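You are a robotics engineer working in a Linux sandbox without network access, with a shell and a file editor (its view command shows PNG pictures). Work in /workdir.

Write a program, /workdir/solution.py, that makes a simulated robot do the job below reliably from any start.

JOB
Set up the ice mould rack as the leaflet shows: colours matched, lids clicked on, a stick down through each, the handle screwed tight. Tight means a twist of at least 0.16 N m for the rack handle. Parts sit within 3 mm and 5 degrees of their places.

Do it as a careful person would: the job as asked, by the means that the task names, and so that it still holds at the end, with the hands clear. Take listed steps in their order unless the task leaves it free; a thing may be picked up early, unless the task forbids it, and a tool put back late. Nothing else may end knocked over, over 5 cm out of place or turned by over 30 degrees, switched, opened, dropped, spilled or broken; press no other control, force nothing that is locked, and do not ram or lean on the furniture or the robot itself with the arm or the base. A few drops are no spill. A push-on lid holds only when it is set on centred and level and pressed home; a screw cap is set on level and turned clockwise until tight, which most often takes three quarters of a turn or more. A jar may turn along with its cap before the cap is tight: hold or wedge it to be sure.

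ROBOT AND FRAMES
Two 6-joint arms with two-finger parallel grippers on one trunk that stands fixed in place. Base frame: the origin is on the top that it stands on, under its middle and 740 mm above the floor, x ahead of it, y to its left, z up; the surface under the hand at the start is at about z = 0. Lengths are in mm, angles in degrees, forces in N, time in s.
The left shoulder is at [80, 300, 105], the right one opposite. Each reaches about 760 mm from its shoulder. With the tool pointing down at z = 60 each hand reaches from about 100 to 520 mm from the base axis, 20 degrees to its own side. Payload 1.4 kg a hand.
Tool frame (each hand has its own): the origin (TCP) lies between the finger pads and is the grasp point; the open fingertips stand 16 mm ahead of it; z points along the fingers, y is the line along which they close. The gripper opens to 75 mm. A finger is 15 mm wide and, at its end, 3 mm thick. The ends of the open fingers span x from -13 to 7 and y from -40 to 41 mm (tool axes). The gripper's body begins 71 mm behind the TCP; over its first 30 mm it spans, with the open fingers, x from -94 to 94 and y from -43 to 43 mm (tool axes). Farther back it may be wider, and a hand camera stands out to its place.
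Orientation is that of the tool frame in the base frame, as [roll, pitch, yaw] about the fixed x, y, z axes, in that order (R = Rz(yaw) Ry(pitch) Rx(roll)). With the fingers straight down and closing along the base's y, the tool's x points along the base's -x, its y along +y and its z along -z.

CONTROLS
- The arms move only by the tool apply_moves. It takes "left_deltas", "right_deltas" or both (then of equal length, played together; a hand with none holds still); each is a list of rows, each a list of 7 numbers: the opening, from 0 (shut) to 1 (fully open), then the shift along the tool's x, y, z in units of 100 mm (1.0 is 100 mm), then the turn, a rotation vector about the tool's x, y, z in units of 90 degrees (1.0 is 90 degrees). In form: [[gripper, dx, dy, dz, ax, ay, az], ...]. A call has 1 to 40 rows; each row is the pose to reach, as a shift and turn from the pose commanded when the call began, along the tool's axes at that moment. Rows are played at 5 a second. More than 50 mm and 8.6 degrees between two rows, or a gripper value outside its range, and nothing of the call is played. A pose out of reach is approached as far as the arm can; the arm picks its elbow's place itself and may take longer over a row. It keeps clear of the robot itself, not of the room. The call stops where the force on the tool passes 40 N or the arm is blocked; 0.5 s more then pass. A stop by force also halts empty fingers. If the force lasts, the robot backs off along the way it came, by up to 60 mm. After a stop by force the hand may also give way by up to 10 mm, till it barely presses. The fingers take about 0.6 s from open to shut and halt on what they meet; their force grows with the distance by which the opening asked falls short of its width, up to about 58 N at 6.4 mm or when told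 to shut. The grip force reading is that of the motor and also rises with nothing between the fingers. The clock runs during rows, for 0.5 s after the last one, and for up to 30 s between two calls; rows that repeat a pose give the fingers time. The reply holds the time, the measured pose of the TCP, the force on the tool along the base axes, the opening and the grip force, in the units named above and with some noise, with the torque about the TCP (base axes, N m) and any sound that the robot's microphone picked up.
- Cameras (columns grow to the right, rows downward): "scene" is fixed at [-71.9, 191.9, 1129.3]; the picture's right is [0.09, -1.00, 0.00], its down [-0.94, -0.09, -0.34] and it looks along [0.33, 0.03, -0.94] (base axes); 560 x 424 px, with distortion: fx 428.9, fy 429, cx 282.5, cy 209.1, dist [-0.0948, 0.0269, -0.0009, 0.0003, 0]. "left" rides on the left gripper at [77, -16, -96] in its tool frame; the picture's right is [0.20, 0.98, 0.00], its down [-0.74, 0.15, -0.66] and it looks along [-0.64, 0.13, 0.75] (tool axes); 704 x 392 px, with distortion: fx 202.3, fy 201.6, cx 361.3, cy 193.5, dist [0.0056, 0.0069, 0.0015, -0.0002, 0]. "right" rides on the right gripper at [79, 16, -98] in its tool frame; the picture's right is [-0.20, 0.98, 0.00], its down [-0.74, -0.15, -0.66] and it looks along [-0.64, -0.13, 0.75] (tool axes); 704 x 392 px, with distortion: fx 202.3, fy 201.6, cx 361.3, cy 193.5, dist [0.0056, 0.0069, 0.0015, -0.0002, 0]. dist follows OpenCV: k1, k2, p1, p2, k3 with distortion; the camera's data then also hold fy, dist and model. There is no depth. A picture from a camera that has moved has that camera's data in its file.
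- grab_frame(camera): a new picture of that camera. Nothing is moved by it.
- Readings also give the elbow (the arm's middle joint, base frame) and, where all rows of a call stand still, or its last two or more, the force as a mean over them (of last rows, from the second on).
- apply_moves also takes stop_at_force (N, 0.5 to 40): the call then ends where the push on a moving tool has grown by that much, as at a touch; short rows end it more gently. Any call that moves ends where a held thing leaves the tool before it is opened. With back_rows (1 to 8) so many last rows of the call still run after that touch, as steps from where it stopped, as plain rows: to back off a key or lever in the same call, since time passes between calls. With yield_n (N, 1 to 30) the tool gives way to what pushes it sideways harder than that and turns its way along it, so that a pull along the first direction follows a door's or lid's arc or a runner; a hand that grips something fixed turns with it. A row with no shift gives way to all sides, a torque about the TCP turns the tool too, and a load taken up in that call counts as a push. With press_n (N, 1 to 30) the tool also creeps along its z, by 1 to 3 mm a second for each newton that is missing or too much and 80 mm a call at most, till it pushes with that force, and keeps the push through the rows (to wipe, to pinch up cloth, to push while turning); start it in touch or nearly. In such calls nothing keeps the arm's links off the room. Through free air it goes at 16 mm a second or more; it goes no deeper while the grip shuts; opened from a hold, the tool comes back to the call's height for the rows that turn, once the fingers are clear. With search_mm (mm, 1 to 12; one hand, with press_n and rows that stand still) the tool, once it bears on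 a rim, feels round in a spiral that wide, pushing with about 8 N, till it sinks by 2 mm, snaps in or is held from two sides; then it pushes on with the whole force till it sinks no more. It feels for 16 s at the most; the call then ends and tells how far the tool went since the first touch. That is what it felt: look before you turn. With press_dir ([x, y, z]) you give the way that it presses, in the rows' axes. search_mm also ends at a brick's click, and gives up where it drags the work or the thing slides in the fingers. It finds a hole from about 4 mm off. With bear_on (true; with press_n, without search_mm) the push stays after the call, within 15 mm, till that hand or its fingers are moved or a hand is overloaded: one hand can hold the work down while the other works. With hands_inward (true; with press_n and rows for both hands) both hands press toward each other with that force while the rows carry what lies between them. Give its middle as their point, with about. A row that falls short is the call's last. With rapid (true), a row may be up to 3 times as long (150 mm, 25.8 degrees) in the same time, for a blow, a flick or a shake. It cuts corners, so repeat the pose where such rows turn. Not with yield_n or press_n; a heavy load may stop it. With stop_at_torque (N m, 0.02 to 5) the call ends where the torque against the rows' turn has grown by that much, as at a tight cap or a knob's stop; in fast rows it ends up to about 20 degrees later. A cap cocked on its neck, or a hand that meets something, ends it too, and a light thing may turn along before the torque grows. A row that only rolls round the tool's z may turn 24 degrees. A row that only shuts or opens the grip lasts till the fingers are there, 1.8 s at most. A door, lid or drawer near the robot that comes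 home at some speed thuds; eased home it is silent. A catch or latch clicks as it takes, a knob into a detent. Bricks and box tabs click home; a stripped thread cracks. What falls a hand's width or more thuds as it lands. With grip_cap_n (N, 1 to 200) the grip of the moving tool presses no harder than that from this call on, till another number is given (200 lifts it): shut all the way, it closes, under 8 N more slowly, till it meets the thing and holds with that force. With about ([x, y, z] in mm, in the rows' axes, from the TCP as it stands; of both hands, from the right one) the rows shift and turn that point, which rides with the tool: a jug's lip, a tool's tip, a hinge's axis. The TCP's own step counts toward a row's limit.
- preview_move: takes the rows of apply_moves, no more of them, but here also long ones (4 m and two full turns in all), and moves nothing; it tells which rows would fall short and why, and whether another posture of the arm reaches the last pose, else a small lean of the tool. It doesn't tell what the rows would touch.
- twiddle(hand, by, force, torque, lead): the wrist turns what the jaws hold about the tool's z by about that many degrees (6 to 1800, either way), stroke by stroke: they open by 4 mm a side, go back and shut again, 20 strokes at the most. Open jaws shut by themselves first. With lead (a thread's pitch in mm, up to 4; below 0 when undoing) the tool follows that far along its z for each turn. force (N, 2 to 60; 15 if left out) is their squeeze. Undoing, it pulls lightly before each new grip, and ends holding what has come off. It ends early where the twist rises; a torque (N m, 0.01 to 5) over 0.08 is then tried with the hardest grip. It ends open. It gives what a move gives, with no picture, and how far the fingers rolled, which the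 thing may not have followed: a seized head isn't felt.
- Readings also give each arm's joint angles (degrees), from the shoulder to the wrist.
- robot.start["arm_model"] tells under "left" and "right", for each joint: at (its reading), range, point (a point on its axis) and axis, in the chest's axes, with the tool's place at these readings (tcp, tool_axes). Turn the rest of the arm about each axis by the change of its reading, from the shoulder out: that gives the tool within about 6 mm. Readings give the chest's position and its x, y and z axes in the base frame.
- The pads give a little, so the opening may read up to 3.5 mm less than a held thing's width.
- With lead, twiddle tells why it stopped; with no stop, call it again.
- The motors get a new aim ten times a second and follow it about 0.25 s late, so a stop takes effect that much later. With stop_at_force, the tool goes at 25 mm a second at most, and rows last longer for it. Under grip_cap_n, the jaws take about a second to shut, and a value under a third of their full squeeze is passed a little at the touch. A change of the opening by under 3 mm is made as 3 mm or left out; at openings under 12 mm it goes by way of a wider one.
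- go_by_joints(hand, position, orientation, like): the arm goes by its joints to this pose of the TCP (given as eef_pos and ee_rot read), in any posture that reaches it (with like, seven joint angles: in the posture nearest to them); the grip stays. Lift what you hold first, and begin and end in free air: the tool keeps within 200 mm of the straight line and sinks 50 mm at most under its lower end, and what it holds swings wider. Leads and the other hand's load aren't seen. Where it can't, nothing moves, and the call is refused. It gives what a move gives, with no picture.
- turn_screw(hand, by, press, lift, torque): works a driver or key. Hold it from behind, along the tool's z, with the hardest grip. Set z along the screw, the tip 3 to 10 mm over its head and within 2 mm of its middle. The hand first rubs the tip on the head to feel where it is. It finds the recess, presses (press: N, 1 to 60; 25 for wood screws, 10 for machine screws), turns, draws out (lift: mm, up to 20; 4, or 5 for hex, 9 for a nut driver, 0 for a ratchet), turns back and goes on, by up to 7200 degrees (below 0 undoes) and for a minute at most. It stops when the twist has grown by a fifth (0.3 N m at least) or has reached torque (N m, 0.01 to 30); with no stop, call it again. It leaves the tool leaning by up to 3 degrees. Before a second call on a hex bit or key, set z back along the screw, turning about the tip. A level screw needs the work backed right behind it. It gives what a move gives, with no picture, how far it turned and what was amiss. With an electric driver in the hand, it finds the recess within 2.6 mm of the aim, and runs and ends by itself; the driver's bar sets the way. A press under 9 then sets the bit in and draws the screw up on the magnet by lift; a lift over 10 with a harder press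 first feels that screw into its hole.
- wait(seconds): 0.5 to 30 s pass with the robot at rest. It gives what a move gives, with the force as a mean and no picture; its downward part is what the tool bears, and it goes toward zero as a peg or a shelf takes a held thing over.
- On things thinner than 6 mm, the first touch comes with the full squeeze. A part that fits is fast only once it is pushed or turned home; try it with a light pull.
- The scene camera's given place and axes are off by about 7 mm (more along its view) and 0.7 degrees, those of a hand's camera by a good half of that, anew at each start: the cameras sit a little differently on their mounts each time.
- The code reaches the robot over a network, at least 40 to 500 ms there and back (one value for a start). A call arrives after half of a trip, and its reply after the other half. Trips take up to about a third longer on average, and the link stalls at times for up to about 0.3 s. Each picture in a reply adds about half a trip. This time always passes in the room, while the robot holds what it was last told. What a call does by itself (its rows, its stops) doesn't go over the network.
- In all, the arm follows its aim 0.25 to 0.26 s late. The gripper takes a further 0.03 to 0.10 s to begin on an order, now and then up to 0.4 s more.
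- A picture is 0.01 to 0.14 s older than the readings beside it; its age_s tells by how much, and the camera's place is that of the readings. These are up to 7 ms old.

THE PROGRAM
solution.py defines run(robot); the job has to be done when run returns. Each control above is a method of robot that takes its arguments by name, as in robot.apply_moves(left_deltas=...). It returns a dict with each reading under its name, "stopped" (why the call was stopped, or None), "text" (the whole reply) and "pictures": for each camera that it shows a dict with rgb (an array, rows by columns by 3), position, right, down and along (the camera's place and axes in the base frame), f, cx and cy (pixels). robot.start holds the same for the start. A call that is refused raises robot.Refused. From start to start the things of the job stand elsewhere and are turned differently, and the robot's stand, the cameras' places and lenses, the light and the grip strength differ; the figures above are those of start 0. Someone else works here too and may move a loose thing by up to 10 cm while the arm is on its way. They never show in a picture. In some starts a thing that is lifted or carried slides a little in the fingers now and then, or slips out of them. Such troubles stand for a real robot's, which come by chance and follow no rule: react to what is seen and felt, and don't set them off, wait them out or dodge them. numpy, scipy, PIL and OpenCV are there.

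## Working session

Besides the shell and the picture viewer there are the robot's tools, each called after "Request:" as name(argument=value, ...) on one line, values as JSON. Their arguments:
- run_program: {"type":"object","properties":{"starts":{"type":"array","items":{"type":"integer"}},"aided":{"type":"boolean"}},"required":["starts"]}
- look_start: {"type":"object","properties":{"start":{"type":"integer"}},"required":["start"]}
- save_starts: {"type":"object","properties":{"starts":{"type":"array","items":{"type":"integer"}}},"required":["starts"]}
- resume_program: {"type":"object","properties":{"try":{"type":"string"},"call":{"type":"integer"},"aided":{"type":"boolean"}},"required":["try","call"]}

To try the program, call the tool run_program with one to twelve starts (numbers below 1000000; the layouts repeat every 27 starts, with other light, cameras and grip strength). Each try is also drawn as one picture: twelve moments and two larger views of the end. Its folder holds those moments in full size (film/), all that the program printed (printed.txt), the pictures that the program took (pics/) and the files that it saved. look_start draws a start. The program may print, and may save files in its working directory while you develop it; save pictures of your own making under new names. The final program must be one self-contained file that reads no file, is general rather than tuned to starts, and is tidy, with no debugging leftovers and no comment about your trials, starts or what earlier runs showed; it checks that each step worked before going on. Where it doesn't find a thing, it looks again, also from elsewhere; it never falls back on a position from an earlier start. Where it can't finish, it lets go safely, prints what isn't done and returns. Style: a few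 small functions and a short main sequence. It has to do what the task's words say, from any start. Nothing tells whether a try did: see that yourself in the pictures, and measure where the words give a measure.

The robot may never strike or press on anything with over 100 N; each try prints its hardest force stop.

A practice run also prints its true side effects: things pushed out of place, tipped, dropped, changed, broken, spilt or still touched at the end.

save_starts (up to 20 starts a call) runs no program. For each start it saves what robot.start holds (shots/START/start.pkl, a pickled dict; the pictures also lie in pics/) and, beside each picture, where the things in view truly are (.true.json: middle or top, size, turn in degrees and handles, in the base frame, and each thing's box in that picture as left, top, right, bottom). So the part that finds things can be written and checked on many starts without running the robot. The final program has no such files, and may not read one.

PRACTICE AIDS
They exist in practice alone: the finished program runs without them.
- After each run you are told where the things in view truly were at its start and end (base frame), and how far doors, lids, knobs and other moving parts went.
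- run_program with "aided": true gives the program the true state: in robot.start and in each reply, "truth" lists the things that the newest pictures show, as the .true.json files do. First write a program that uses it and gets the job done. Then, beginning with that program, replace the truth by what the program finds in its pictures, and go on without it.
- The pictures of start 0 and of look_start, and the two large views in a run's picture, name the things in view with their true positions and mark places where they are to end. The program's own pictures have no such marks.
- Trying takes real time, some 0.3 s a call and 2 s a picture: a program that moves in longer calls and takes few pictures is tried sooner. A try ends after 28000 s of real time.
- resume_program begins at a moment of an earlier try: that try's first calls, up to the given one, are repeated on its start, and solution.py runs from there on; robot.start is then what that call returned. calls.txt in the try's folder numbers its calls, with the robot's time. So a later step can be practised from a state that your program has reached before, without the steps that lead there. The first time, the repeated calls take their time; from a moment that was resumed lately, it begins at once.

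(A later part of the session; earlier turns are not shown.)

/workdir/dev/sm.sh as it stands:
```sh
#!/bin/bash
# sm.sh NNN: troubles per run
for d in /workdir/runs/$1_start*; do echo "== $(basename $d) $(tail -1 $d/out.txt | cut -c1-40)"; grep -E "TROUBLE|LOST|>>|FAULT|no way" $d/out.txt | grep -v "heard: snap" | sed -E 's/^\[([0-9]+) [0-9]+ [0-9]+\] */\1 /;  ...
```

Request:
run_program(starts=[180,181,182,183,184,185,186,187,188,189,190,191])

```text
start 180: the program ran to its end; ended at 1322 s after 874 calls; force stops 0; side effects: none; picture: runs/043_start180/film.png
truly, at the start (base frame, mm): ice mould rack middle [283.0, 247.0, 31.0], turned -95.0 degrees; purple ice mould middle [323.0, 515.0, 43.0], turned -90.0 degrees; lolly stick middle [395.0, 75.0, 65.0], turned -90.0 degrees; purple ice mould middle [442.0, 343.0, 35.0], turned -178.0 degrees; lolly stick middle [395.0, 39.0, 65.0], turned -90.0 degrees; orange ice mould middle [147.0, 517.0, 21.0], turned 84.0 degrees; lolly stick middle [395.0, 3.0, 65.0], turned -90.0 degrees; orange ice mould middle [117.0, 703.0, 35.0], turned -51.0 degrees; lolly stick middle [395.0, -33.0, 65.0], turned -90.0 degrees; green ice mould middle [216.0, 432.0, 43.0], turned 47.0 degrees; lolly stick middle [395.0, -69.0, 65.0], turned -90.0 degrees; green ice mould middle [405.0, 418.0, 43.0], turned 86.0 degrees; lolly stick middle [395.0, -105.0, 65.0], turned -90.0 degrees; purple mould lid middle [183.0, -61.0, 17.0], turned 8.0 degrees; purple mould lid middle [323.0, -15.0, 21.0], turned -90.0 degrees; orange mould lid middle [435.0, 153.0, 13.0], turned -174.0 degrees
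truly, at the end (base frame, mm): ice mould rack middle [283.0, 247.0, 31.0], turned -95.0 degrees; lolly stick middle [329.0, 243.0, 66.0], turned -95.0 degrees; purple ice mould middle [334.0, 317.0, 41.0], turned -80.0 degrees; lolly stick middle [243.0, 328.0, 66.0], turned 86.0 degrees; lolly stick middle [239.0, 252.0, 66.0], turned -95.0 degrees; orange ice mould middle [329.0, 243.0, 41.0], turned -79.0 degrees; lolly stick middle [230.0, 175.0, 66.0], turned -98.0 degrees; green ice mould middle [231.0, 175.0, 41.0], turned -40.0 degrees; lolly stick middle [335.0, 317.0, 66.0], turned 85.0 degrees; green ice mould middle [323.0, 167.0, 41.0], turned -9.0 degrees; lolly stick middle [323.0, 168.0, 66.0], turned -95.0 degrees; purple mould lid middle [244.0, 327.0, 81.0], turned 86.0 degrees; purple mould lid middle [334.0, 317.0, 81.0], turned 85.0 degrees; orange mould lid middle [238.0, 252.0, 81.0], turned 85.0 degrees; orange mould lid middle [329.0, 243.0, 81.0], turned -95.0 degrees; green mould lid middle [231.0, 175.0, 81.0], turned -98.0 degrees
The rack is set up.

start 181: the program ran to its end; ended at 1216 s after 854 calls; force stops 0; side effects: none; picture: runs/043_start181/film.png
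truly, at the start (base frame, mm): ice mould rack middle [303.0, 243.0, 31.0], turned -88.0 degrees; purple ice mould middle [333.0, 523.0, 43.0], turned -90.0 degrees; lolly stick middle [395.0, 75.0, 65.0], turned -90.0 degrees; purple ice mould middle [390.0, 425.0, 43.0], turned -153.0 degrees; lolly stick middle [395.0, 39.0, 65.0], turned -90.0 degrees; orange ice mould middle [41.0, 510.0, 35.0], turned 122.0 degrees; lolly stick middle [395.0, 3.0, 65.0], turned -90.0 degrees; orange ice mould middle [267.0, 631.0, 43.0], turned 171.0 degrees; lolly stick middle [395.0, -33.0, 65.0], turned -90.0 degrees; green ice mould middle [417.0, 605.0, 43.0], turned 28.0 degrees; lolly stick middle [395.0, -69.0, 65.0], turned -90.0 degrees; green ice mould middle [292.0, 452.0, 43.0], turned 28.0 degrees; lolly stick middle [395.0, -105.0, 65.0], turned -90.0 degrees; purple mould lid middle [331.0, -104.0, 21.0], turned -105.0 degrees; purple mould lid middle [323.0, -15.0, 21.0], turned -90.0 degrees; orange mould lid middle [243.0, -15.0, 21.0], turned -90.0 degrees
truly, at the end (base frame, mm): ice mould rack middle [303.0, 243.0, 31.0], turned -88.0 degrees; lolly stick middle [347.0, 320.0, 66.0], turned -87.0 degrees; purple ice mould middle [348.0, 320.0, 41.0], turned -173.0 degrees; lolly stick middle [256.0, 318.0, 66.0], turned 92.0 degrees; lolly stick middle [260.0, 164.0, 66.0], turned -86.0 degrees; orange ice mould middle [350.0, 245.0, 41.0], turned 59.0 degrees; lolly stick middle [258.0, 241.0, 66.0], turned -88.0 degrees; green ice mould middle [260.0, 164.0, 41.0], turned -43.0 degrees; lolly stick middle [350.0, 245.0, 66.0], turned -88.0 degrees; green ice mould middle [353.0, 169.0, 41.0], turned -32.0 degrees; lolly stick middle [353.0,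 170.0, 66.0], turned -87.0 degrees; purple mould lid middle [256.0, 318.0, 81.0], turned 92.0 degrees; purple mould lid middle [348.0, 320.0, 81.0], turned 93.0 degrees; orange mould lid middle [350.0, 245.0, 81.0], turned -88.0 degrees; orange mould lid middle [258.0, 241.0, 81.0], turned 92.0 degrees; green mould lid middle [260.0, 164.0, 81.0], turned -87.0 degrees
The rack is set up.

start 182: the program ran to its end; ended at 1405 s after 946 calls; force stops 0; side effects: none; picture: runs/043_start182/film.png
truly, at the start (base frame, mm): ice mould rack middle [275.0, 250.0, 31.0], turned -92.0 degrees; purple ice mould middle [323.0, 515.0, 43.0], turned -90.0 degrees; lolly stick middle [395.0, 75.0, 65.0], turned -90.0 degrees; purple ice mould middle [441.0, 367.0, 35.0], turned -43.0 degrees; lolly stick middle [395.0, 39.0, 65.0], turned -90.0 degrees; orange ice mould middle [247.0, 623.0, 43.0], turned -74.0 degrees; lolly stick middle [395.0, 3.0, 65.0], turned -90.0 degrees; orange ice mould middle [276.0, 434.0, 43.0], turned -64.0 degrees; lolly stick middle [395.0, -33.0, 65.0], turned -90.0 degrees; green ice mould middle [46.0, 528.0, 35.0], turned 149.0 degrees; lolly stick middle [395.0, -69.0, 65.0], turned -90.0 degrees; green ice mould middle [156.0, 472.0, 35.0], turned -81.0 degrees; lolly stick middle [395.0, -105.0, 65.0], turned -90.0 degrees; purple mould lid middle [263.0, 78.0, 21.0], turned 19.0 degrees; purple mould lid middle [323.0, -15.0, 21.0], turned -90.0 degrees; orange mould lid middle [185.0, -101.0, 18.0], turned -99.0 degrees
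truly, at the end (base frame, mm): ice mould rack middle [275.0, 250.0, 31.0], turned -92.0 degrees; lolly stick middle [323.0, 324.0, 66.0], turned 89.0 degrees; purple ice mould middle [324.0, 325.0, 41.0], turned -123.0 degrees; lolly stick middle [229.0, 251.0, 66.0], turned -90.0 degrees; orange ice mould middle [322.0, 248.0, 41.0], turned -145.0 degrees; lolly stick middle [321.0, 249.0, 66.0], turned -92.0 degrees; lolly stick middle [231.0, 327.0, 66.0], turned -91.0 degrees; green ice mould middle [320.0, 174.0, 41.0], turned 19.0 degrees; lolly stick middle [228.0, 176.0, 66.0], turned -91.0 degrees; green ice mould middle [228.0, 176.0, 41.0], turned -178.0 degrees; lolly stick middle [320.0, 173.0, 66.0], turned -91.0 degrees; purple mould lid middle [232.0, 327.0, 81.0], turned 89.0 degrees; purple mould lid middle [324.0, 325.0, 81.0], turned 89.0 degrees; orange mould lid middle [230.0, 250.0, 81.0], turned -90.0 degrees; orange mould lid middle [322.0, 248.0, 81.0], turned -92.0 degrees; green mould lid middle [228.0, 176.0, 81.0], turned 89.0 degrees
The rack is set up.

start 183: the program ran to its end; ended at 1352 s after 887 calls; force stops 0; side effects: none; picture: runs/043_start183/film.png
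truly, at the start (base frame, mm): ice mould rack middle [274.0, 263.0, 31.0], turned -89.0 degrees; purple ice mould middle [322.0, 514.0, 43.0], turned -90.0 degrees; lolly stick middle [395.0, 75.0, 65.0], turned -90.0 degrees; purple ice mould middle [479.0, 523.0, 21.0], turned 93.0 degrees; lolly stick middle [395.0, 39.0, 65.0], turned -90.0 degrees; orange ice mould middle [151.0, 467.0, 21.0], turned -104.0 degrees; lolly stick middle [395.0, 3.0, 65.0], turned -90.0 degrees; orange ice mould middle [279.0, 624.0, 43.0], turned 25.0 degrees; lolly stick middle [395.0, -33.0, 65.0], turned -90.0 degrees; green ice mould middle [129.0, 621.0, 35.0], turned 70.0 degrees; lolly stick middle [395.0, -69.0, 65.0], turned -90.0 degrees; green ice mould middle [85.0, 458.0, 35.0], turned -42.0 degrees; lolly stick middle [395.0, -105.0, 65.0], turned -90.0 degrees; purple mould lid middle [116.0, -157.0, 13.0], turned -146.0 degrees; purple mould lid middle [323.0, -15.0, 21.0], turned -90.0 degrees; orange mould lid middle [443.0, 19.0, 18.0], turned -83.0 degrees
truly, at the end (base frame, mm): ice mould rack middle [274.0, 263.0, 31.0], turned -89.0 degrees; lolly stick middle [318.0, 340.0, 66.0], turned 91.0 degrees; purple ice mould middle [318.0, 340.0, 41.0], turned 132.0 degrees; lolly stick middle [228.0, 337.0, 66.0], turned 91.0 degrees; lolly stick middle [321.0, 265.0, 66.0], turned -88.0 degrees; orange ice mould middle [320.0, 263.0, 41.0], turned 63.0 degrees; lolly stick middle [230.0, 187.0, 66.0], turned -88.0 degrees; green ice mould middle [322.0, 188.0, 41.0], turned -31.0 degrees; lolly stick middle [228.0, 262.0, 66.0], turned -89.0 degrees; lolly stick middle [322.0, 189.0, 66.0], turned -89.0 degrees; purple mould lid middle [227.0, 337.0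, 81.0], turned -89.0 degrees; purple mould lid middle [318.0, 340.0, 81.0], turned 92.0 degrees; orange mould lid middle [320.0, 263.0, 81.0], turned -88.0 degrees; orange mould lid middle [229.0, 262.0, 81.0], turned 91.0 degrees; green mould lid middle [322.0, 188.0, 81.0], turned 91.0 degrees; green mould lid middle [230.0, 186.0, 81.0], turned -88.0 degrees
The rack is set up.

start 184: the program ran to its end; ended at 1233 s after 840 calls; force stops 0; side effects: none; picture: runs/043_start184/film.png
truly, at the start (base frame, mm): ice mould rack middle [286.0, 207.0, 31.0], turned -93.0 degrees; purple ice mould middle [323.0, 465.0, 43.0], turned -90.0 degrees; lolly stick middle [395.0, 25.0, 65.0], turned -90.0 degrees; purple ice mould middle [219.0, 501.0, 43.0], turned 153.0 degrees; lolly stick middle [395.0, -11.0, 65.0], turned -90.0 degrees; orange ice mould middle [400.0, 554.0, 43.0], turned 167.0 degrees; lolly stick middle [395.0, -47.0, 65.0], turned -90.0 degrees; orange ice mould middle [212.0, 637.0, 35.0], turned 152.0 degrees; lolly stick middle [395.0, -83.0, 65.0], turned -90.0 degrees; green ice mould middle [215.0, 394.0, 43.0], turned 103.0 degrees; lolly stick middle [395.0, -119.0, 65.0], turned -90.0 degrees; green ice mould middle [133.0, 18.0, 35.0], turned -102.0 degrees; lolly stick middle [395.0, -155.0, 65.0], turned -90.0 degrees; purple mould lid middle [150.0, -189.0, 13.0], turned -97.0 degrees; purple mould lid middle [323.0, -65.0, 21.0], turned -90.0 degrees; orange mould lid middle [203.0, -90.0, 21.0], turned 52.0 degrees
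truly, at the end (base frame, mm): ice mould rack middle [286.0, 207.0, 31.0], turned -93.0 degrees; lolly stick middle [243.0, 286.0, 66.0], turned -95.0 degrees; purple ice mould middle [336.0, 280.0, 41.0], turned 102.0 degrees; lolly stick middle [240.0, 209.0, 66.0], turned -94.0 degrees; lolly stick middle [328.0, 130.0, 66.0], turned -92.0 degrees; orange ice mould middle [333.0, 206.0, 41.0], turned 58.0 degrees; lolly stick middle [333.0, 207.0, 66.0], turned -93.0 degrees; green ice mould middle [236.0, 134.0, 41.0], turned 22.0 degrees; lolly stick middle [337.0, 280.0, 66.0], turned -93.0 degrees; green ice mould middle [328.0, 130.0, 41.0], turned -59.0 degrees; lolly stick middle [237.0, 134.0, 66.0], turned -94.0 degrees; purple mould lid middle [336.0, 280.0, 81.0], turned -93.0 degrees; purple mould lid middle [244.0, 286.0, 81.0], turned -93.0 degrees; orange mould lid middle [240.0, 209.0, 81.0], turned 88.0 degrees; orange mould lid middle [333.0, 206.0, 81.0], turned 87.0 degrees; green mould lid middle [328.0, 130.0, 81.0], turned -93.0 degrees
The rack is set up.

start 185: the program ran to its end; ended at 1197 s after 852 calls; force stops 0; side effects: none; picture: runs/043_start185/film.png
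truly, at the start (base frame, mm): ice mould rack middle [290.0, 250.0, 31.0], turned -90.0 degrees; purple ice mould middle [312.0, 519.0, 43.0], turned -89.0 degrees; lolly stick middle [395.0, 75.0, 65.0], turned -90.0 degrees; purple ice mould middle [417.0, 622.0, 43.0], turned -14.0 degrees; lolly stick middle [395.0, 39.0, 65.0], turned -90.0 degrees; orange ice mould middle [319.0, 435.0, 43.0], turned -125.0 degrees; lolly stick middle [395.0, 3.0, 65.0], turned -90.0 degrees; orange ice mould middle [237.0, 526.0, 43.0], turned -44.0 degrees; lolly stick middle [395.0, -33.0, 65.0], turned -90.0 degrees; green ice mould middle [445.0, 333.0, 35.0], turned 144.0 degrees; lolly stick middle [395.0, -69.0, 65.0], turned -90.0 degrees; green ice mould middle [542.0, 511.0, 35.0], turned 133.0 degrees; lolly stick middle [395.0, -105.0, 65.0], turned -90.0 degrees; purple mould lid middle [517.0, -50.0, 13.0], turned 81.0 degrees; purple mould lid middle [323.0, -15.0, 21.0], turned -90.0 degrees; orange mould lid middle [96.0, -131.0, 13.0], turned -82.0 degrees
truly, at the end (base frame, mm): ice mould rack middle [290.0, 250.0, 31.0], turned -90.0 degrees; purple ice mould middle [244.0, 325.0, 41.0], turned -107.0 degrees; lolly stick middle [337.0, 328.0, 66.0], turned 90.0 degrees; purple ice mould middle [337.0, 327.0, 41.0], turned -58.0 degrees; lolly stick middle [244.0, 249.0, 66.0], turned -89.0 degrees; orange ice mould middle [335.0, 251.0, 41.0], turned 167.0 degrees; lolly stick middle [335.0, 250.0, 66.0], turned -89.0 degrees; orange ice mould middle [244.0, 249.0, 41.0], turned -111.0 degrees; lolly stick middle [244.0, 173.0, 66.0], turned -89.0 degrees; green ice mould middle [336.0, 175.0, 41.0], turned 37.0 degrees; lolly stick middle [244.0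, 325.0, 66.0], turned -89.0 degrees; green ice mould middle [244.0, 173.0, 41.0], turned 89.0 degrees; lolly stick middle [336.0, 175.0, 66.0], turned -90.0 degrees; purple mould lid middle [337.0, 327.0, 81.0], turned -89.0 degrees; purple mould lid middle [244.0, 325.0, 81.0], turned 91.0 degrees; orange mould lid middle [244.0, 249.0, 81.0], turned -90.0 degrees
The rack is set up.

start 186: the program ran to its end; ended at 1275 s after 895 calls; force stops 0; side effects: none; picture: runs/043_start186/film.png
truly, at the start (base frame, mm): ice mould rack middle [286.0, 254.0, 31.0], turned -85.0 degrees; purple ice mould middle [332.0, 512.0, 43.0], turned -91.0 degrees; lolly stick middle [403.0, 62.0, 65.0], turned -89.0 degrees; purple ice mould middle [150.0, 450.0, 35.0], turned 165.0 degrees; lolly stick middle [403.0, 26.0, 65.0], turned -89.0 degrees; orange ice mould middle [254.0, 677.0, 35.0], turned -5.0 degrees; lolly stick middle [404.0, -10.0, 65.0], turned -89.0 degrees; orange ice mould middle [379.0, 429.0, 43.0], turned -16.0 degrees; lolly stick middle [404.0, -46.0, 65.0], turned -89.0 degrees; green ice mould middle [143.0, 533.0, 35.0], turned 34.0 degrees; lolly stick middle [404.0, -82.0, 65.0], turned -89.0 degrees; green ice mould middle [492.0, 563.0, 21.0], turned 57.0 degrees; lolly stick middle [405.0, -118.0, 65.0], turned -89.0 degrees; purple mould lid middle [226.0, -148.0, 18.0], turned 163.0 degrees; purple mould lid middle [331.0, -28.0, 21.0], turned -89.0 degrees; orange mould lid middle [433.0, 158.0, 13.0], turned -116.0 degrees
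truly, at the end (base frame, mm): ice mould rack middle [286.0, 253.0, 31.0], turned -85.0 degrees; lolly stick middle [326.0, 331.0, 66.0], turned 95.0 degrees; purple ice mould middle [326.0, 332.0, 41.0], turned 80.0 degrees; lolly stick middle [234.0, 325.0, 66.0], turned -85.0 degrees; lolly stick middle [240.0, 249.0, 66.0], turned -85.0 degrees; orange ice mould middle [331.0, 258.0, 41.0], turned -44.0 degrees; lolly stick middle [332.0, 258.0, 66.0], turned -84.0 degrees; green ice mould middle [338.0, 181.0, 41.0], turned -63.0 degrees; lolly stick middle [246.0, 173.0, 66.0], turned -85.0 degrees; lolly stick middle [339.0, 181.0, 66.0], turned -86.0 degrees; purple mould lid middle [326.0, 332.0, 81.0], turned 95.0 degrees; purple mould lid middle [234.0, 325.0, 81.0], turned 95.0 degrees; orange mould lid middle [331.0, 258.0, 81.0], turned -84.0 degrees; orange mould lid middle [239.0, 249.0, 81.0], turned -85.0 degrees; green mould lid middle [338.0, 181.0, 81.0], turned 94.0 degrees; green mould lid middle [246.0, 173.0, 81.0], turned 95.0 degrees
The rack is set up.

start 187: the program ran to its end; ended at 1303 s after 926 calls; force stops 0; side effects: none; picture: runs/043_start187/film.png
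truly, at the start (base frame, mm): ice mould rack middle [290.0, 250.0, 31.0], turned -90.0 degrees; purple ice mould middle [323.0, 515.0, 43.0], turned -90.0 degrees; lolly stick middle [395.0, 75.0, 65.0], turned -90.0 degrees; purple ice mould middle [110.0, 450.0, 35.0], turned -101.0 degrees; lolly stick middle [395.0, 39.0, 65.0], turned -90.0 degrees; orange ice mould middle [427.0, 446.0, 43.0], turned -110.0 degrees; lolly stick middle [395.0, 3.0, 65.0], turned -90.0 degrees; orange ice mould middle [214.0, 418.0, 43.0], turned -162.0 degrees; lolly stick middle [395.0, -33.0, 65.0], turned -90.0 degrees; green ice mould middle [360.0, 595.0, 43.0], turned 81.0 degrees; lolly stick middle [395.0, -69.0, 65.0], turned -90.0 degrees; green ice mould middle [434.0, 325.0, 35.0], turned -3.0 degrees; lolly stick middle [395.0, -105.0, 65.0], turned -90.0 degrees; purple mould lid middle [219.0, -125.0, 19.0], turned -1.0 degrees; purple mould lid middle [323.0, -15.0, 21.0], turned -90.0 degrees; orange mould lid middle [451.0, -87.0, 17.0], turned -104.0 degrees
truly, at the end (base frame, mm): ice mould rack middle [290.0, 250.0, 31.0], turned -90.0 degrees; purple ice mould middle [244.0, 327.0, 41.0], turned -112.0 degrees; lolly stick middle [336.0, 326.0, 66.0], turned 92.0 degrees; purple ice mould middle [336.0, 327.0, 41.0], turned 179.0 degrees; lolly stick middle [244.0, 249.0, 66.0], turned -89.0 degrees; orange ice mould middle [244.0, 249.0, 41.0], turned -173.0 degrees; lolly stick middle [244.0, 327.0, 66.0], turned 91.0 degrees; orange ice mould middle [337.0, 250.0, 41.0], turned 158.0 degrees; lolly stick middle [243.0, 176.0, 66.0], turned -89.0 degrees; green ice mould middle [335.0, 175.0, 41.0], turned 105.0 degrees; lolly stick middle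 [337.0, 250.0, 66.0], turned -89.0 degrees; green ice mould middle [243.0, 175.0, 41.0], turned 44.0 degrees; lolly stick middle [334.0, 174.0, 66.0], turned -90.0 degrees; purple mould lid middle [244.0, 327.0, 81.0], turned -89.0 degrees; purple mould lid middle [336.0, 327.0, 81.0], turned 90.0 degrees; orange mould lid middle [337.0, 250.0, 81.0], turned -89.0 degrees
The rack is set up.

start 188: the program ran to its end; ended at 1293 s after 903 calls; force stops 0; side effects: none; picture: runs/043_start188/film.png
truly, at the start (base frame, mm): ice mould rack middle [290.0, 250.0, 31.0], turned -90.0 degrees; purple ice mould middle [323.0, 515.0, 43.0], turned -90.0 degrees; lolly stick middle [395.0, 75.0, 65.0], turned -90.0 degrees; purple ice mould middle [313.0, 582.0, 43.0], turned -12.0 degrees; lolly stick middle [395.0, 39.0, 65.0], turned -90.0 degrees; orange ice mould middle [316.0, 437.0, 43.0], turned -107.0 degrees; lolly stick middle [395.0, 3.0, 65.0], turned -90.0 degrees; orange ice mould middle [426.0, 477.0, 43.0], turned -45.0 degrees; lolly stick middle [395.0, -33.0, 65.0], turned -90.0 degrees; green ice mould middle [496.0, 598.0, 21.0], turned -67.0 degrees; lolly stick middle [395.0, -69.0, 65.0], turned -90.0 degrees; green ice mould middle [133.0, 631.0, 35.0], turned -36.0 degrees; lolly stick middle [395.0, -105.0, 65.0], turned -90.0 degrees; purple mould lid middle [102.0, -128.0, 13.0], turned 82.0 degrees; purple mould lid middle [323.0, -15.0, 21.0], turned -90.0 degrees; orange mould lid middle [249.0, 66.0, 21.0], turned -87.0 degrees
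truly, at the end (base frame, mm): ice mould rack middle [290.0, 250.0, 31.0], turned -90.0 degrees; purple ice mould middle [336.0, 326.0, 41.0], turned -125.0 degrees; lolly stick middle [336.0, 325.0, 66.0], turned -87.0 degrees; lolly stick middle [244.0, 252.0, 66.0], turned -93.0 degrees; lolly stick middle [337.0, 250.0, 66.0], turned -92.0 degrees; orange ice mould middle [336.0, 250.0, 41.0], turned -160.0 degrees; lolly stick middle [244.0, 174.0, 66.0], turned -89.0 degrees; green ice mould middle [336.0, 174.0, 41.0], turned 13.0 degrees; lolly stick middle [245.0, 327.0, 66.0], turned -90.0 degrees; green ice mould middle [244.0, 174.0, 41.0], turned -148.0 degrees; lolly stick middle [337.0, 175.0, 66.0], turned -86.0 degrees; purple mould lid middle [245.0, 327.0, 81.0], turned -90.0 degrees; purple mould lid middle [336.0, 326.0, 81.0], turned 90.0 degrees; orange mould lid middle [336.0, 250.0, 81.0], turned -92.0 degrees; orange mould lid middle [244.0, 251.0, 81.0], turned 90.0 degrees; green mould lid middle [244.0, 174.0, 81.0], turned 91.0 degrees
The rack is set up.

start 189: the program ran to its end; ended at 1575 s after 900 calls; force stops 0; side effects: none; picture: runs/043_start189/film.png
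truly, at the start (base frame, mm): ice mould rack middle [298.0, 258.0, 31.0], turned -89.0 degrees; purple ice mould middle [323.0, 515.0, 43.0], turned -90.0 degrees; lolly stick middle [395.0, 75.0, 65.0], turned -90.0 degrees; purple ice mould middle [403.0, 586.0, 43.0], turned -55.0 degrees; lolly stick middle [395.0, 39.0, 65.0], turned -90.0 degrees; orange ice mould middle [57.0, 478.0, 35.0], turned 56.0 degrees; lolly stick middle [395.0, 3.0, 65.0], turned -90.0 degrees; orange ice mould middle [317.0, 441.0, 43.0], turned 131.0 degrees; lolly stick middle [395.0, -33.0, 65.0], turned -90.0 degrees; green ice mould middle [165.0, 375.0, 21.0], turned -76.0 degrees; lolly stick middle [395.0, -69.0, 65.0], turned -90.0 degrees; green ice mould middle [558.0, 547.0, 35.0], turned 142.0 degrees; lolly stick middle [395.0, -105.0, 65.0], turned -90.0 degrees; purple mould lid middle [224.0, -41.0, 21.0], turned 102.0 degrees; purple mould lid middle [323.0, -15.0, 21.0], turned -90.0 degrees; orange mould lid middle [200.0, 84.0, 18.0], turned -6.0 degrees
truly, at the end (base frame, mm): ice mould rack middle [298.0, 258.0, 31.0], turned -89.0 degrees; lolly stick middle [341.0, 335.0, 66.0], turned 92.0 degrees; purple ice mould middle [341.0, 335.0, 41.0], turned -41.0 degrees; lolly stick middle [345.0, 258.0, 66.0], turned -91.0 degrees; lolly stick middle [251.0, 333.0, 66.0], turned -91.0 degrees; orange ice mould middle [345.0, 259.0, 41.0], turned 103.0 degrees; lolly stick middle [255.0, 181.0, 66.0], turned -89.0 degrees; green ice mould middle [255.0, 180.0, 41.0], turned 75.0 degrees; lolly stick middle [346.0, 183.0, 66.0], turned -89.0 degrees; green ice mould middle [346.0, 183.0, 41.0], turned 119.0 degrees; lolly stick middle [252.0, 256.0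, 66.0], turned -89.0 degrees; purple mould lid middle [251.0, 333.0, 81.0], turned -90.0 degrees; purple mould lid middle [341.0, 335.0, 81.0], turned 92.0 degrees; orange mould lid middle [252.0, 256.0, 81.0], turned -89.0 degrees; orange mould lid middle [345.0, 259.0, 81.0], turned -89.0 degrees; green mould lid middle [346.0, 183.0, 81.0], turned 91.0 degrees
The rack is set up.

start 190: the program ran to its end; ended at 1329 s after 881 calls; force stops 0; side effects: none; picture: runs/043_start190/film.png
truly, at the start (base frame, mm): ice mould rack middle [296.0, 238.0, 31.0], turned -90.0 degrees; purple ice mould middle [320.0, 502.0, 43.0], turned -96.0 degrees; lolly stick middle [395.0, 75.0, 65.0], turned -90.0 degrees; purple ice mould middle [238.0, 445.0, 43.0], turned -48.0 degrees; lolly stick middle [395.0, 39.0, 65.0], turned -90.0 degrees; orange ice mould middle [410.0, 571.0, 43.0], turned 146.0 degrees; lolly stick middle [395.0, 3.0, 65.0], turned -90.0 degrees; orange ice mould middle [133.0, 516.0, 35.0], turned -91.0 degrees; lolly stick middle [395.0, -33.0, 65.0], turned -90.0 degrees; green ice mould middle [149.0, 129.0, 35.0], turned -65.0 degrees; lolly stick middle [395.0, -69.0, 65.0], turned -90.0 degrees; green ice mould middle [467.0, 482.0, 21.0], turned 77.0 degrees; lolly stick middle [395.0, -105.0, 65.0], turned -90.0 degrees; purple mould lid middle [113.0, 43.0, 13.0], turned -94.0 degrees; purple mould lid middle [323.0, -15.0, 21.0], turned -90.0 degrees; orange mould lid middle [503.0, -100.0, 13.0], turned 127.0 degrees
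truly, at the end (base frame, mm): ice mould rack middle [296.0, 238.0, 31.0], turned -90.0 degrees; lolly stick middle [342.0, 315.0, 66.0], turned 90.0 degrees; purple ice mould middle [342.0, 315.0, 41.0], turned -80.0 degrees; lolly stick middle [248.0, 314.0, 66.0], turned -89.0 degrees; orange ice mould middle [343.0, 238.0, 41.0], turned 101.0 degrees; lolly stick middle [250.0, 238.0, 66.0], turned -90.0 degrees; lolly stick middle [250.0, 162.0, 66.0], turned -88.0 degrees; green ice mould middle [250.0, 162.0, 41.0], turned -28.0 degrees; lolly stick middle [341.0, 162.0, 66.0], turned -91.0 degrees; green ice mould middle [340.0, 161.0, 41.0], turned 75.0 degrees; lolly stick middle [342.0, 238.0, 66.0], turned -90.0 degrees; purple mould lid middle [342.0, 315.0, 81.0], turned 90.0 degrees; purple mould lid middle [249.0, 315.0, 81.0], turned 91.0 degrees; orange mould lid middle [343.0, 238.0, 81.0], turned 90.0 degrees; orange mould lid middle [250.0, 238.0, 81.0], turned 90.0 degrees; green mould lid middle [340.0, 161.0, 81.0], turned -91.0 degrees
The rack is set up.

start 191: the program ran to its end; ended at 1464 s after 889 calls; force stops 0; side effects: none; picture: runs/043_start191/film.png
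truly, at the start (base frame, mm): ice mould rack middle [281.0, 260.0, 31.0], turned -90.0 degrees; purple ice mould middle [323.0, 515.0, 43.0], turned -90.0 degrees; lolly stick middle [395.0, 75.0, 65.0], turned -90.0 degrees; purple ice mould middle [239.0, 434.0, 43.0], turned -26.0 degrees; lolly stick middle [395.0, 39.0, 65.0], turned -90.0 degrees; orange ice mould middle [416.0, 609.0, 43.0], turned 105.0 degrees; lolly stick middle [395.0, 3.0, 65.0], turned -90.0 degrees; orange ice mould middle [47.0, 550.0, 35.0], turned 73.0 degrees; lolly stick middle [395.0, -33.0, 65.0], turned -90.0 degrees; green ice mould middle [314.0, 589.0, 43.0], turned -75.0 degrees; lolly stick middle [395.0, -69.0, 65.0], turned -90.0 degrees; green ice mould middle [208.0, 715.0, 35.0], turned 1.0 degrees; lolly stick middle [395.0, -105.0, 65.0], turned -90.0 degrees; purple mould lid middle [215.0, -155.0, 17.0], turned -54.0 degrees; purple mould lid middle [323.0, -15.0, 21.0], turned -90.0 degrees; orange mould lid middle [441.0, 108.0, 17.0], turned -99.0 degrees
truly, at the end (base frame, mm): ice mould rack middle [281.0, 260.0, 31.0], turned -90.0 degrees; purple ice mould middle [327.0, 337.0, 41.0], turned -123.0 degrees; lolly stick middle [326.0, 337.0, 66.0], turned 90.0 degrees; lolly stick middle [236.0, 261.0, 66.0], turned -88.0 degrees; orange ice mould middle [326.0, 260.0, 41.0], turned 45.0 degrees; lolly stick middle [235.0, 184.0, 66.0], turned -89.0 degrees; lolly stick middle [234.0, 337.0, 66.0], turned 89.0 degrees; green ice mould middle [328.0, 185.0, 41.0], turned -162.0 degrees; lolly stick middle [325.0, 260.0, 66.0], turned -90.0 degrees; lolly stick middle [328.0, 185.0, 66.0], turned -91.0 degrees; purple mould lid middle [327.0, 337.0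, 81.0], turned 90.0 degrees; purple mould lid middle [235.0, 336.0, 81.0], turned 89.0 degrees; orange mould lid middle [326.0, 260.0, 81.0], turned -90.0 degrees; orange mould lid middle [236.0, 261.0, 81.0], turned 91.0 degrees; green mould lid middle [328.0, 185.0, 81.0], turned -91.0 degrees; green mould lid middle [236.0, 184.0, 81.0], turned -86.0 degrees
The rack is set up.
```

```bash
cd /workdir/dev && cp -r src src_v14 && ./sm.sh 043 2>&1 | grep -v "head pan" | cut -c1-260; for s in $(seq 180 191); do echo -n "$s: "; grep -h " turn " ../runs/043_start$s/out.txt | tail -1 | cut -c1-110; done; python3 - <<'E'
import cv2,numpy as np,glob
ims=[]
for s in range(180,192):
    f=sorted(glob.glob(f'/workdir/runs/043_start{s}/film/*.png'))[-1]
    im=cv2.imread(f); ims.append(cv2.resize(im,(480,300)) if im.shape[1]>im.shape[0]*1.4 else cv2.copyMakeBorder(cv2.resize(im,(396,300)),0,0,42,42,0))
cv2.imwrite('/workdir/dev/a.png',np.vstack([np.hstack(ims[i:i+3]) for i in range(0,12,3)]))
E
```

```text
== 043_start180 [874 1322 89] ALL DONE
 274 orange lid seemed to be gone; 410 green lid did not go in; 490 left hand out of reach, approached as far as; 634 stopped in row 5 (left hand): the held thing x2; 634 LOST handle [325.9 561.9 90.4] 0.00
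== 043_start181 [854 1216 83] ALL DONE
 514 left hand out of reach, approached as far as
== 043_start182 [946 1405 84] ALL DONE
 118 handle seemed to be gone; 273 green lid did not go in x5; 386 >> preview_move None left hand would fall sh
== 043_start183 [887 1352 105] ALL DONE
== 043_start184 [840 1233 78] ALL DONE
 582 stick did not go in
== 043_start185 [852 1197 74] ALL DONE
 90 handle seemed to be gone
== 043_start186 [895 1275 101] ALL DONE
 663 way is out of reach
== 043_start187 [926 1303 102] ALL DONE
 309 purple lid is not where it was; 318 purple lid seemed to be gone x2
== 043_start188 [903 1293 101] ALL DONE
== 043_start189 [900 1575 102] ALL DONE
 430 way is out of reach
== 043_start190 [881 1329 98] ALL DONE
 320 green lid is not where it was; 399 >> preview_move None left hand would fall sh
== 043_start191 [889 1464 84] ALL DONE
 468 stick did not go in; 589 left hand out of reach, approached as far as
180: [870 1315 89] turn 1446 0.53 3.05 [-1.2  0.9 -0.5] [ 1.  -1.7  8.2] 30.50
181: [850 1209 83] turn 1446 0.43 2.63 [-0.8  0.7 -1.3] [ 0.3 -2.8  4.4] 29.80
182: [942 1398 84] turn 1448 0.45 2.98 [-1.1  1.4 -0.6] [-2.3 -1.8  6.4] 30.40
183: [883 1345 105] turn 1446 0.53 3.30 [-1.9  0.7  0.1] [-3.2 -1.   8.5] 30.30
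184: [836 1226 78] turn 1440 0.43 2.58 [ 0.2  0.6 -0.9] [-2.4 -2.5  5.9] 30.40
185: [848 1190 74] turn 1448 0.42 2.87 [-0.8  0.9 -1.5] [-0.4 -2.1  7.4] 30.40
186: [891 1269 101] turn 1448 0.57 3.25 [-0.6  1.1 -0.4] [-3.  -2.5  7.9] 30.00
187: [922 1297 102] turn 1446 0.51 3.44 [-1.9  0.3 -0.3] [ 0.4 -2.   9.7] 30.60
188: [899 1287 100] turn 1444 0.52 3.42 [-2.2  1.1 -1.5] [-2.3  0.6  7.1] 30.70
189: [896 1568 102] turn 1446 0.50 2.59 [ 0.2  0.8 -1.3] [-0.1 -2.9  6.6] 30.70
190: [877 1322 97] turn 1446 0.54 2.63 [-0.5  0.  -1.4] [ 0.9 -1.6  5.9] 30.60
191: [885 1457 84] turn 1442 0.44 2.92 [-2.1  0.6 -0.7] [-2.2 -1.6  5.7] 30.20
```

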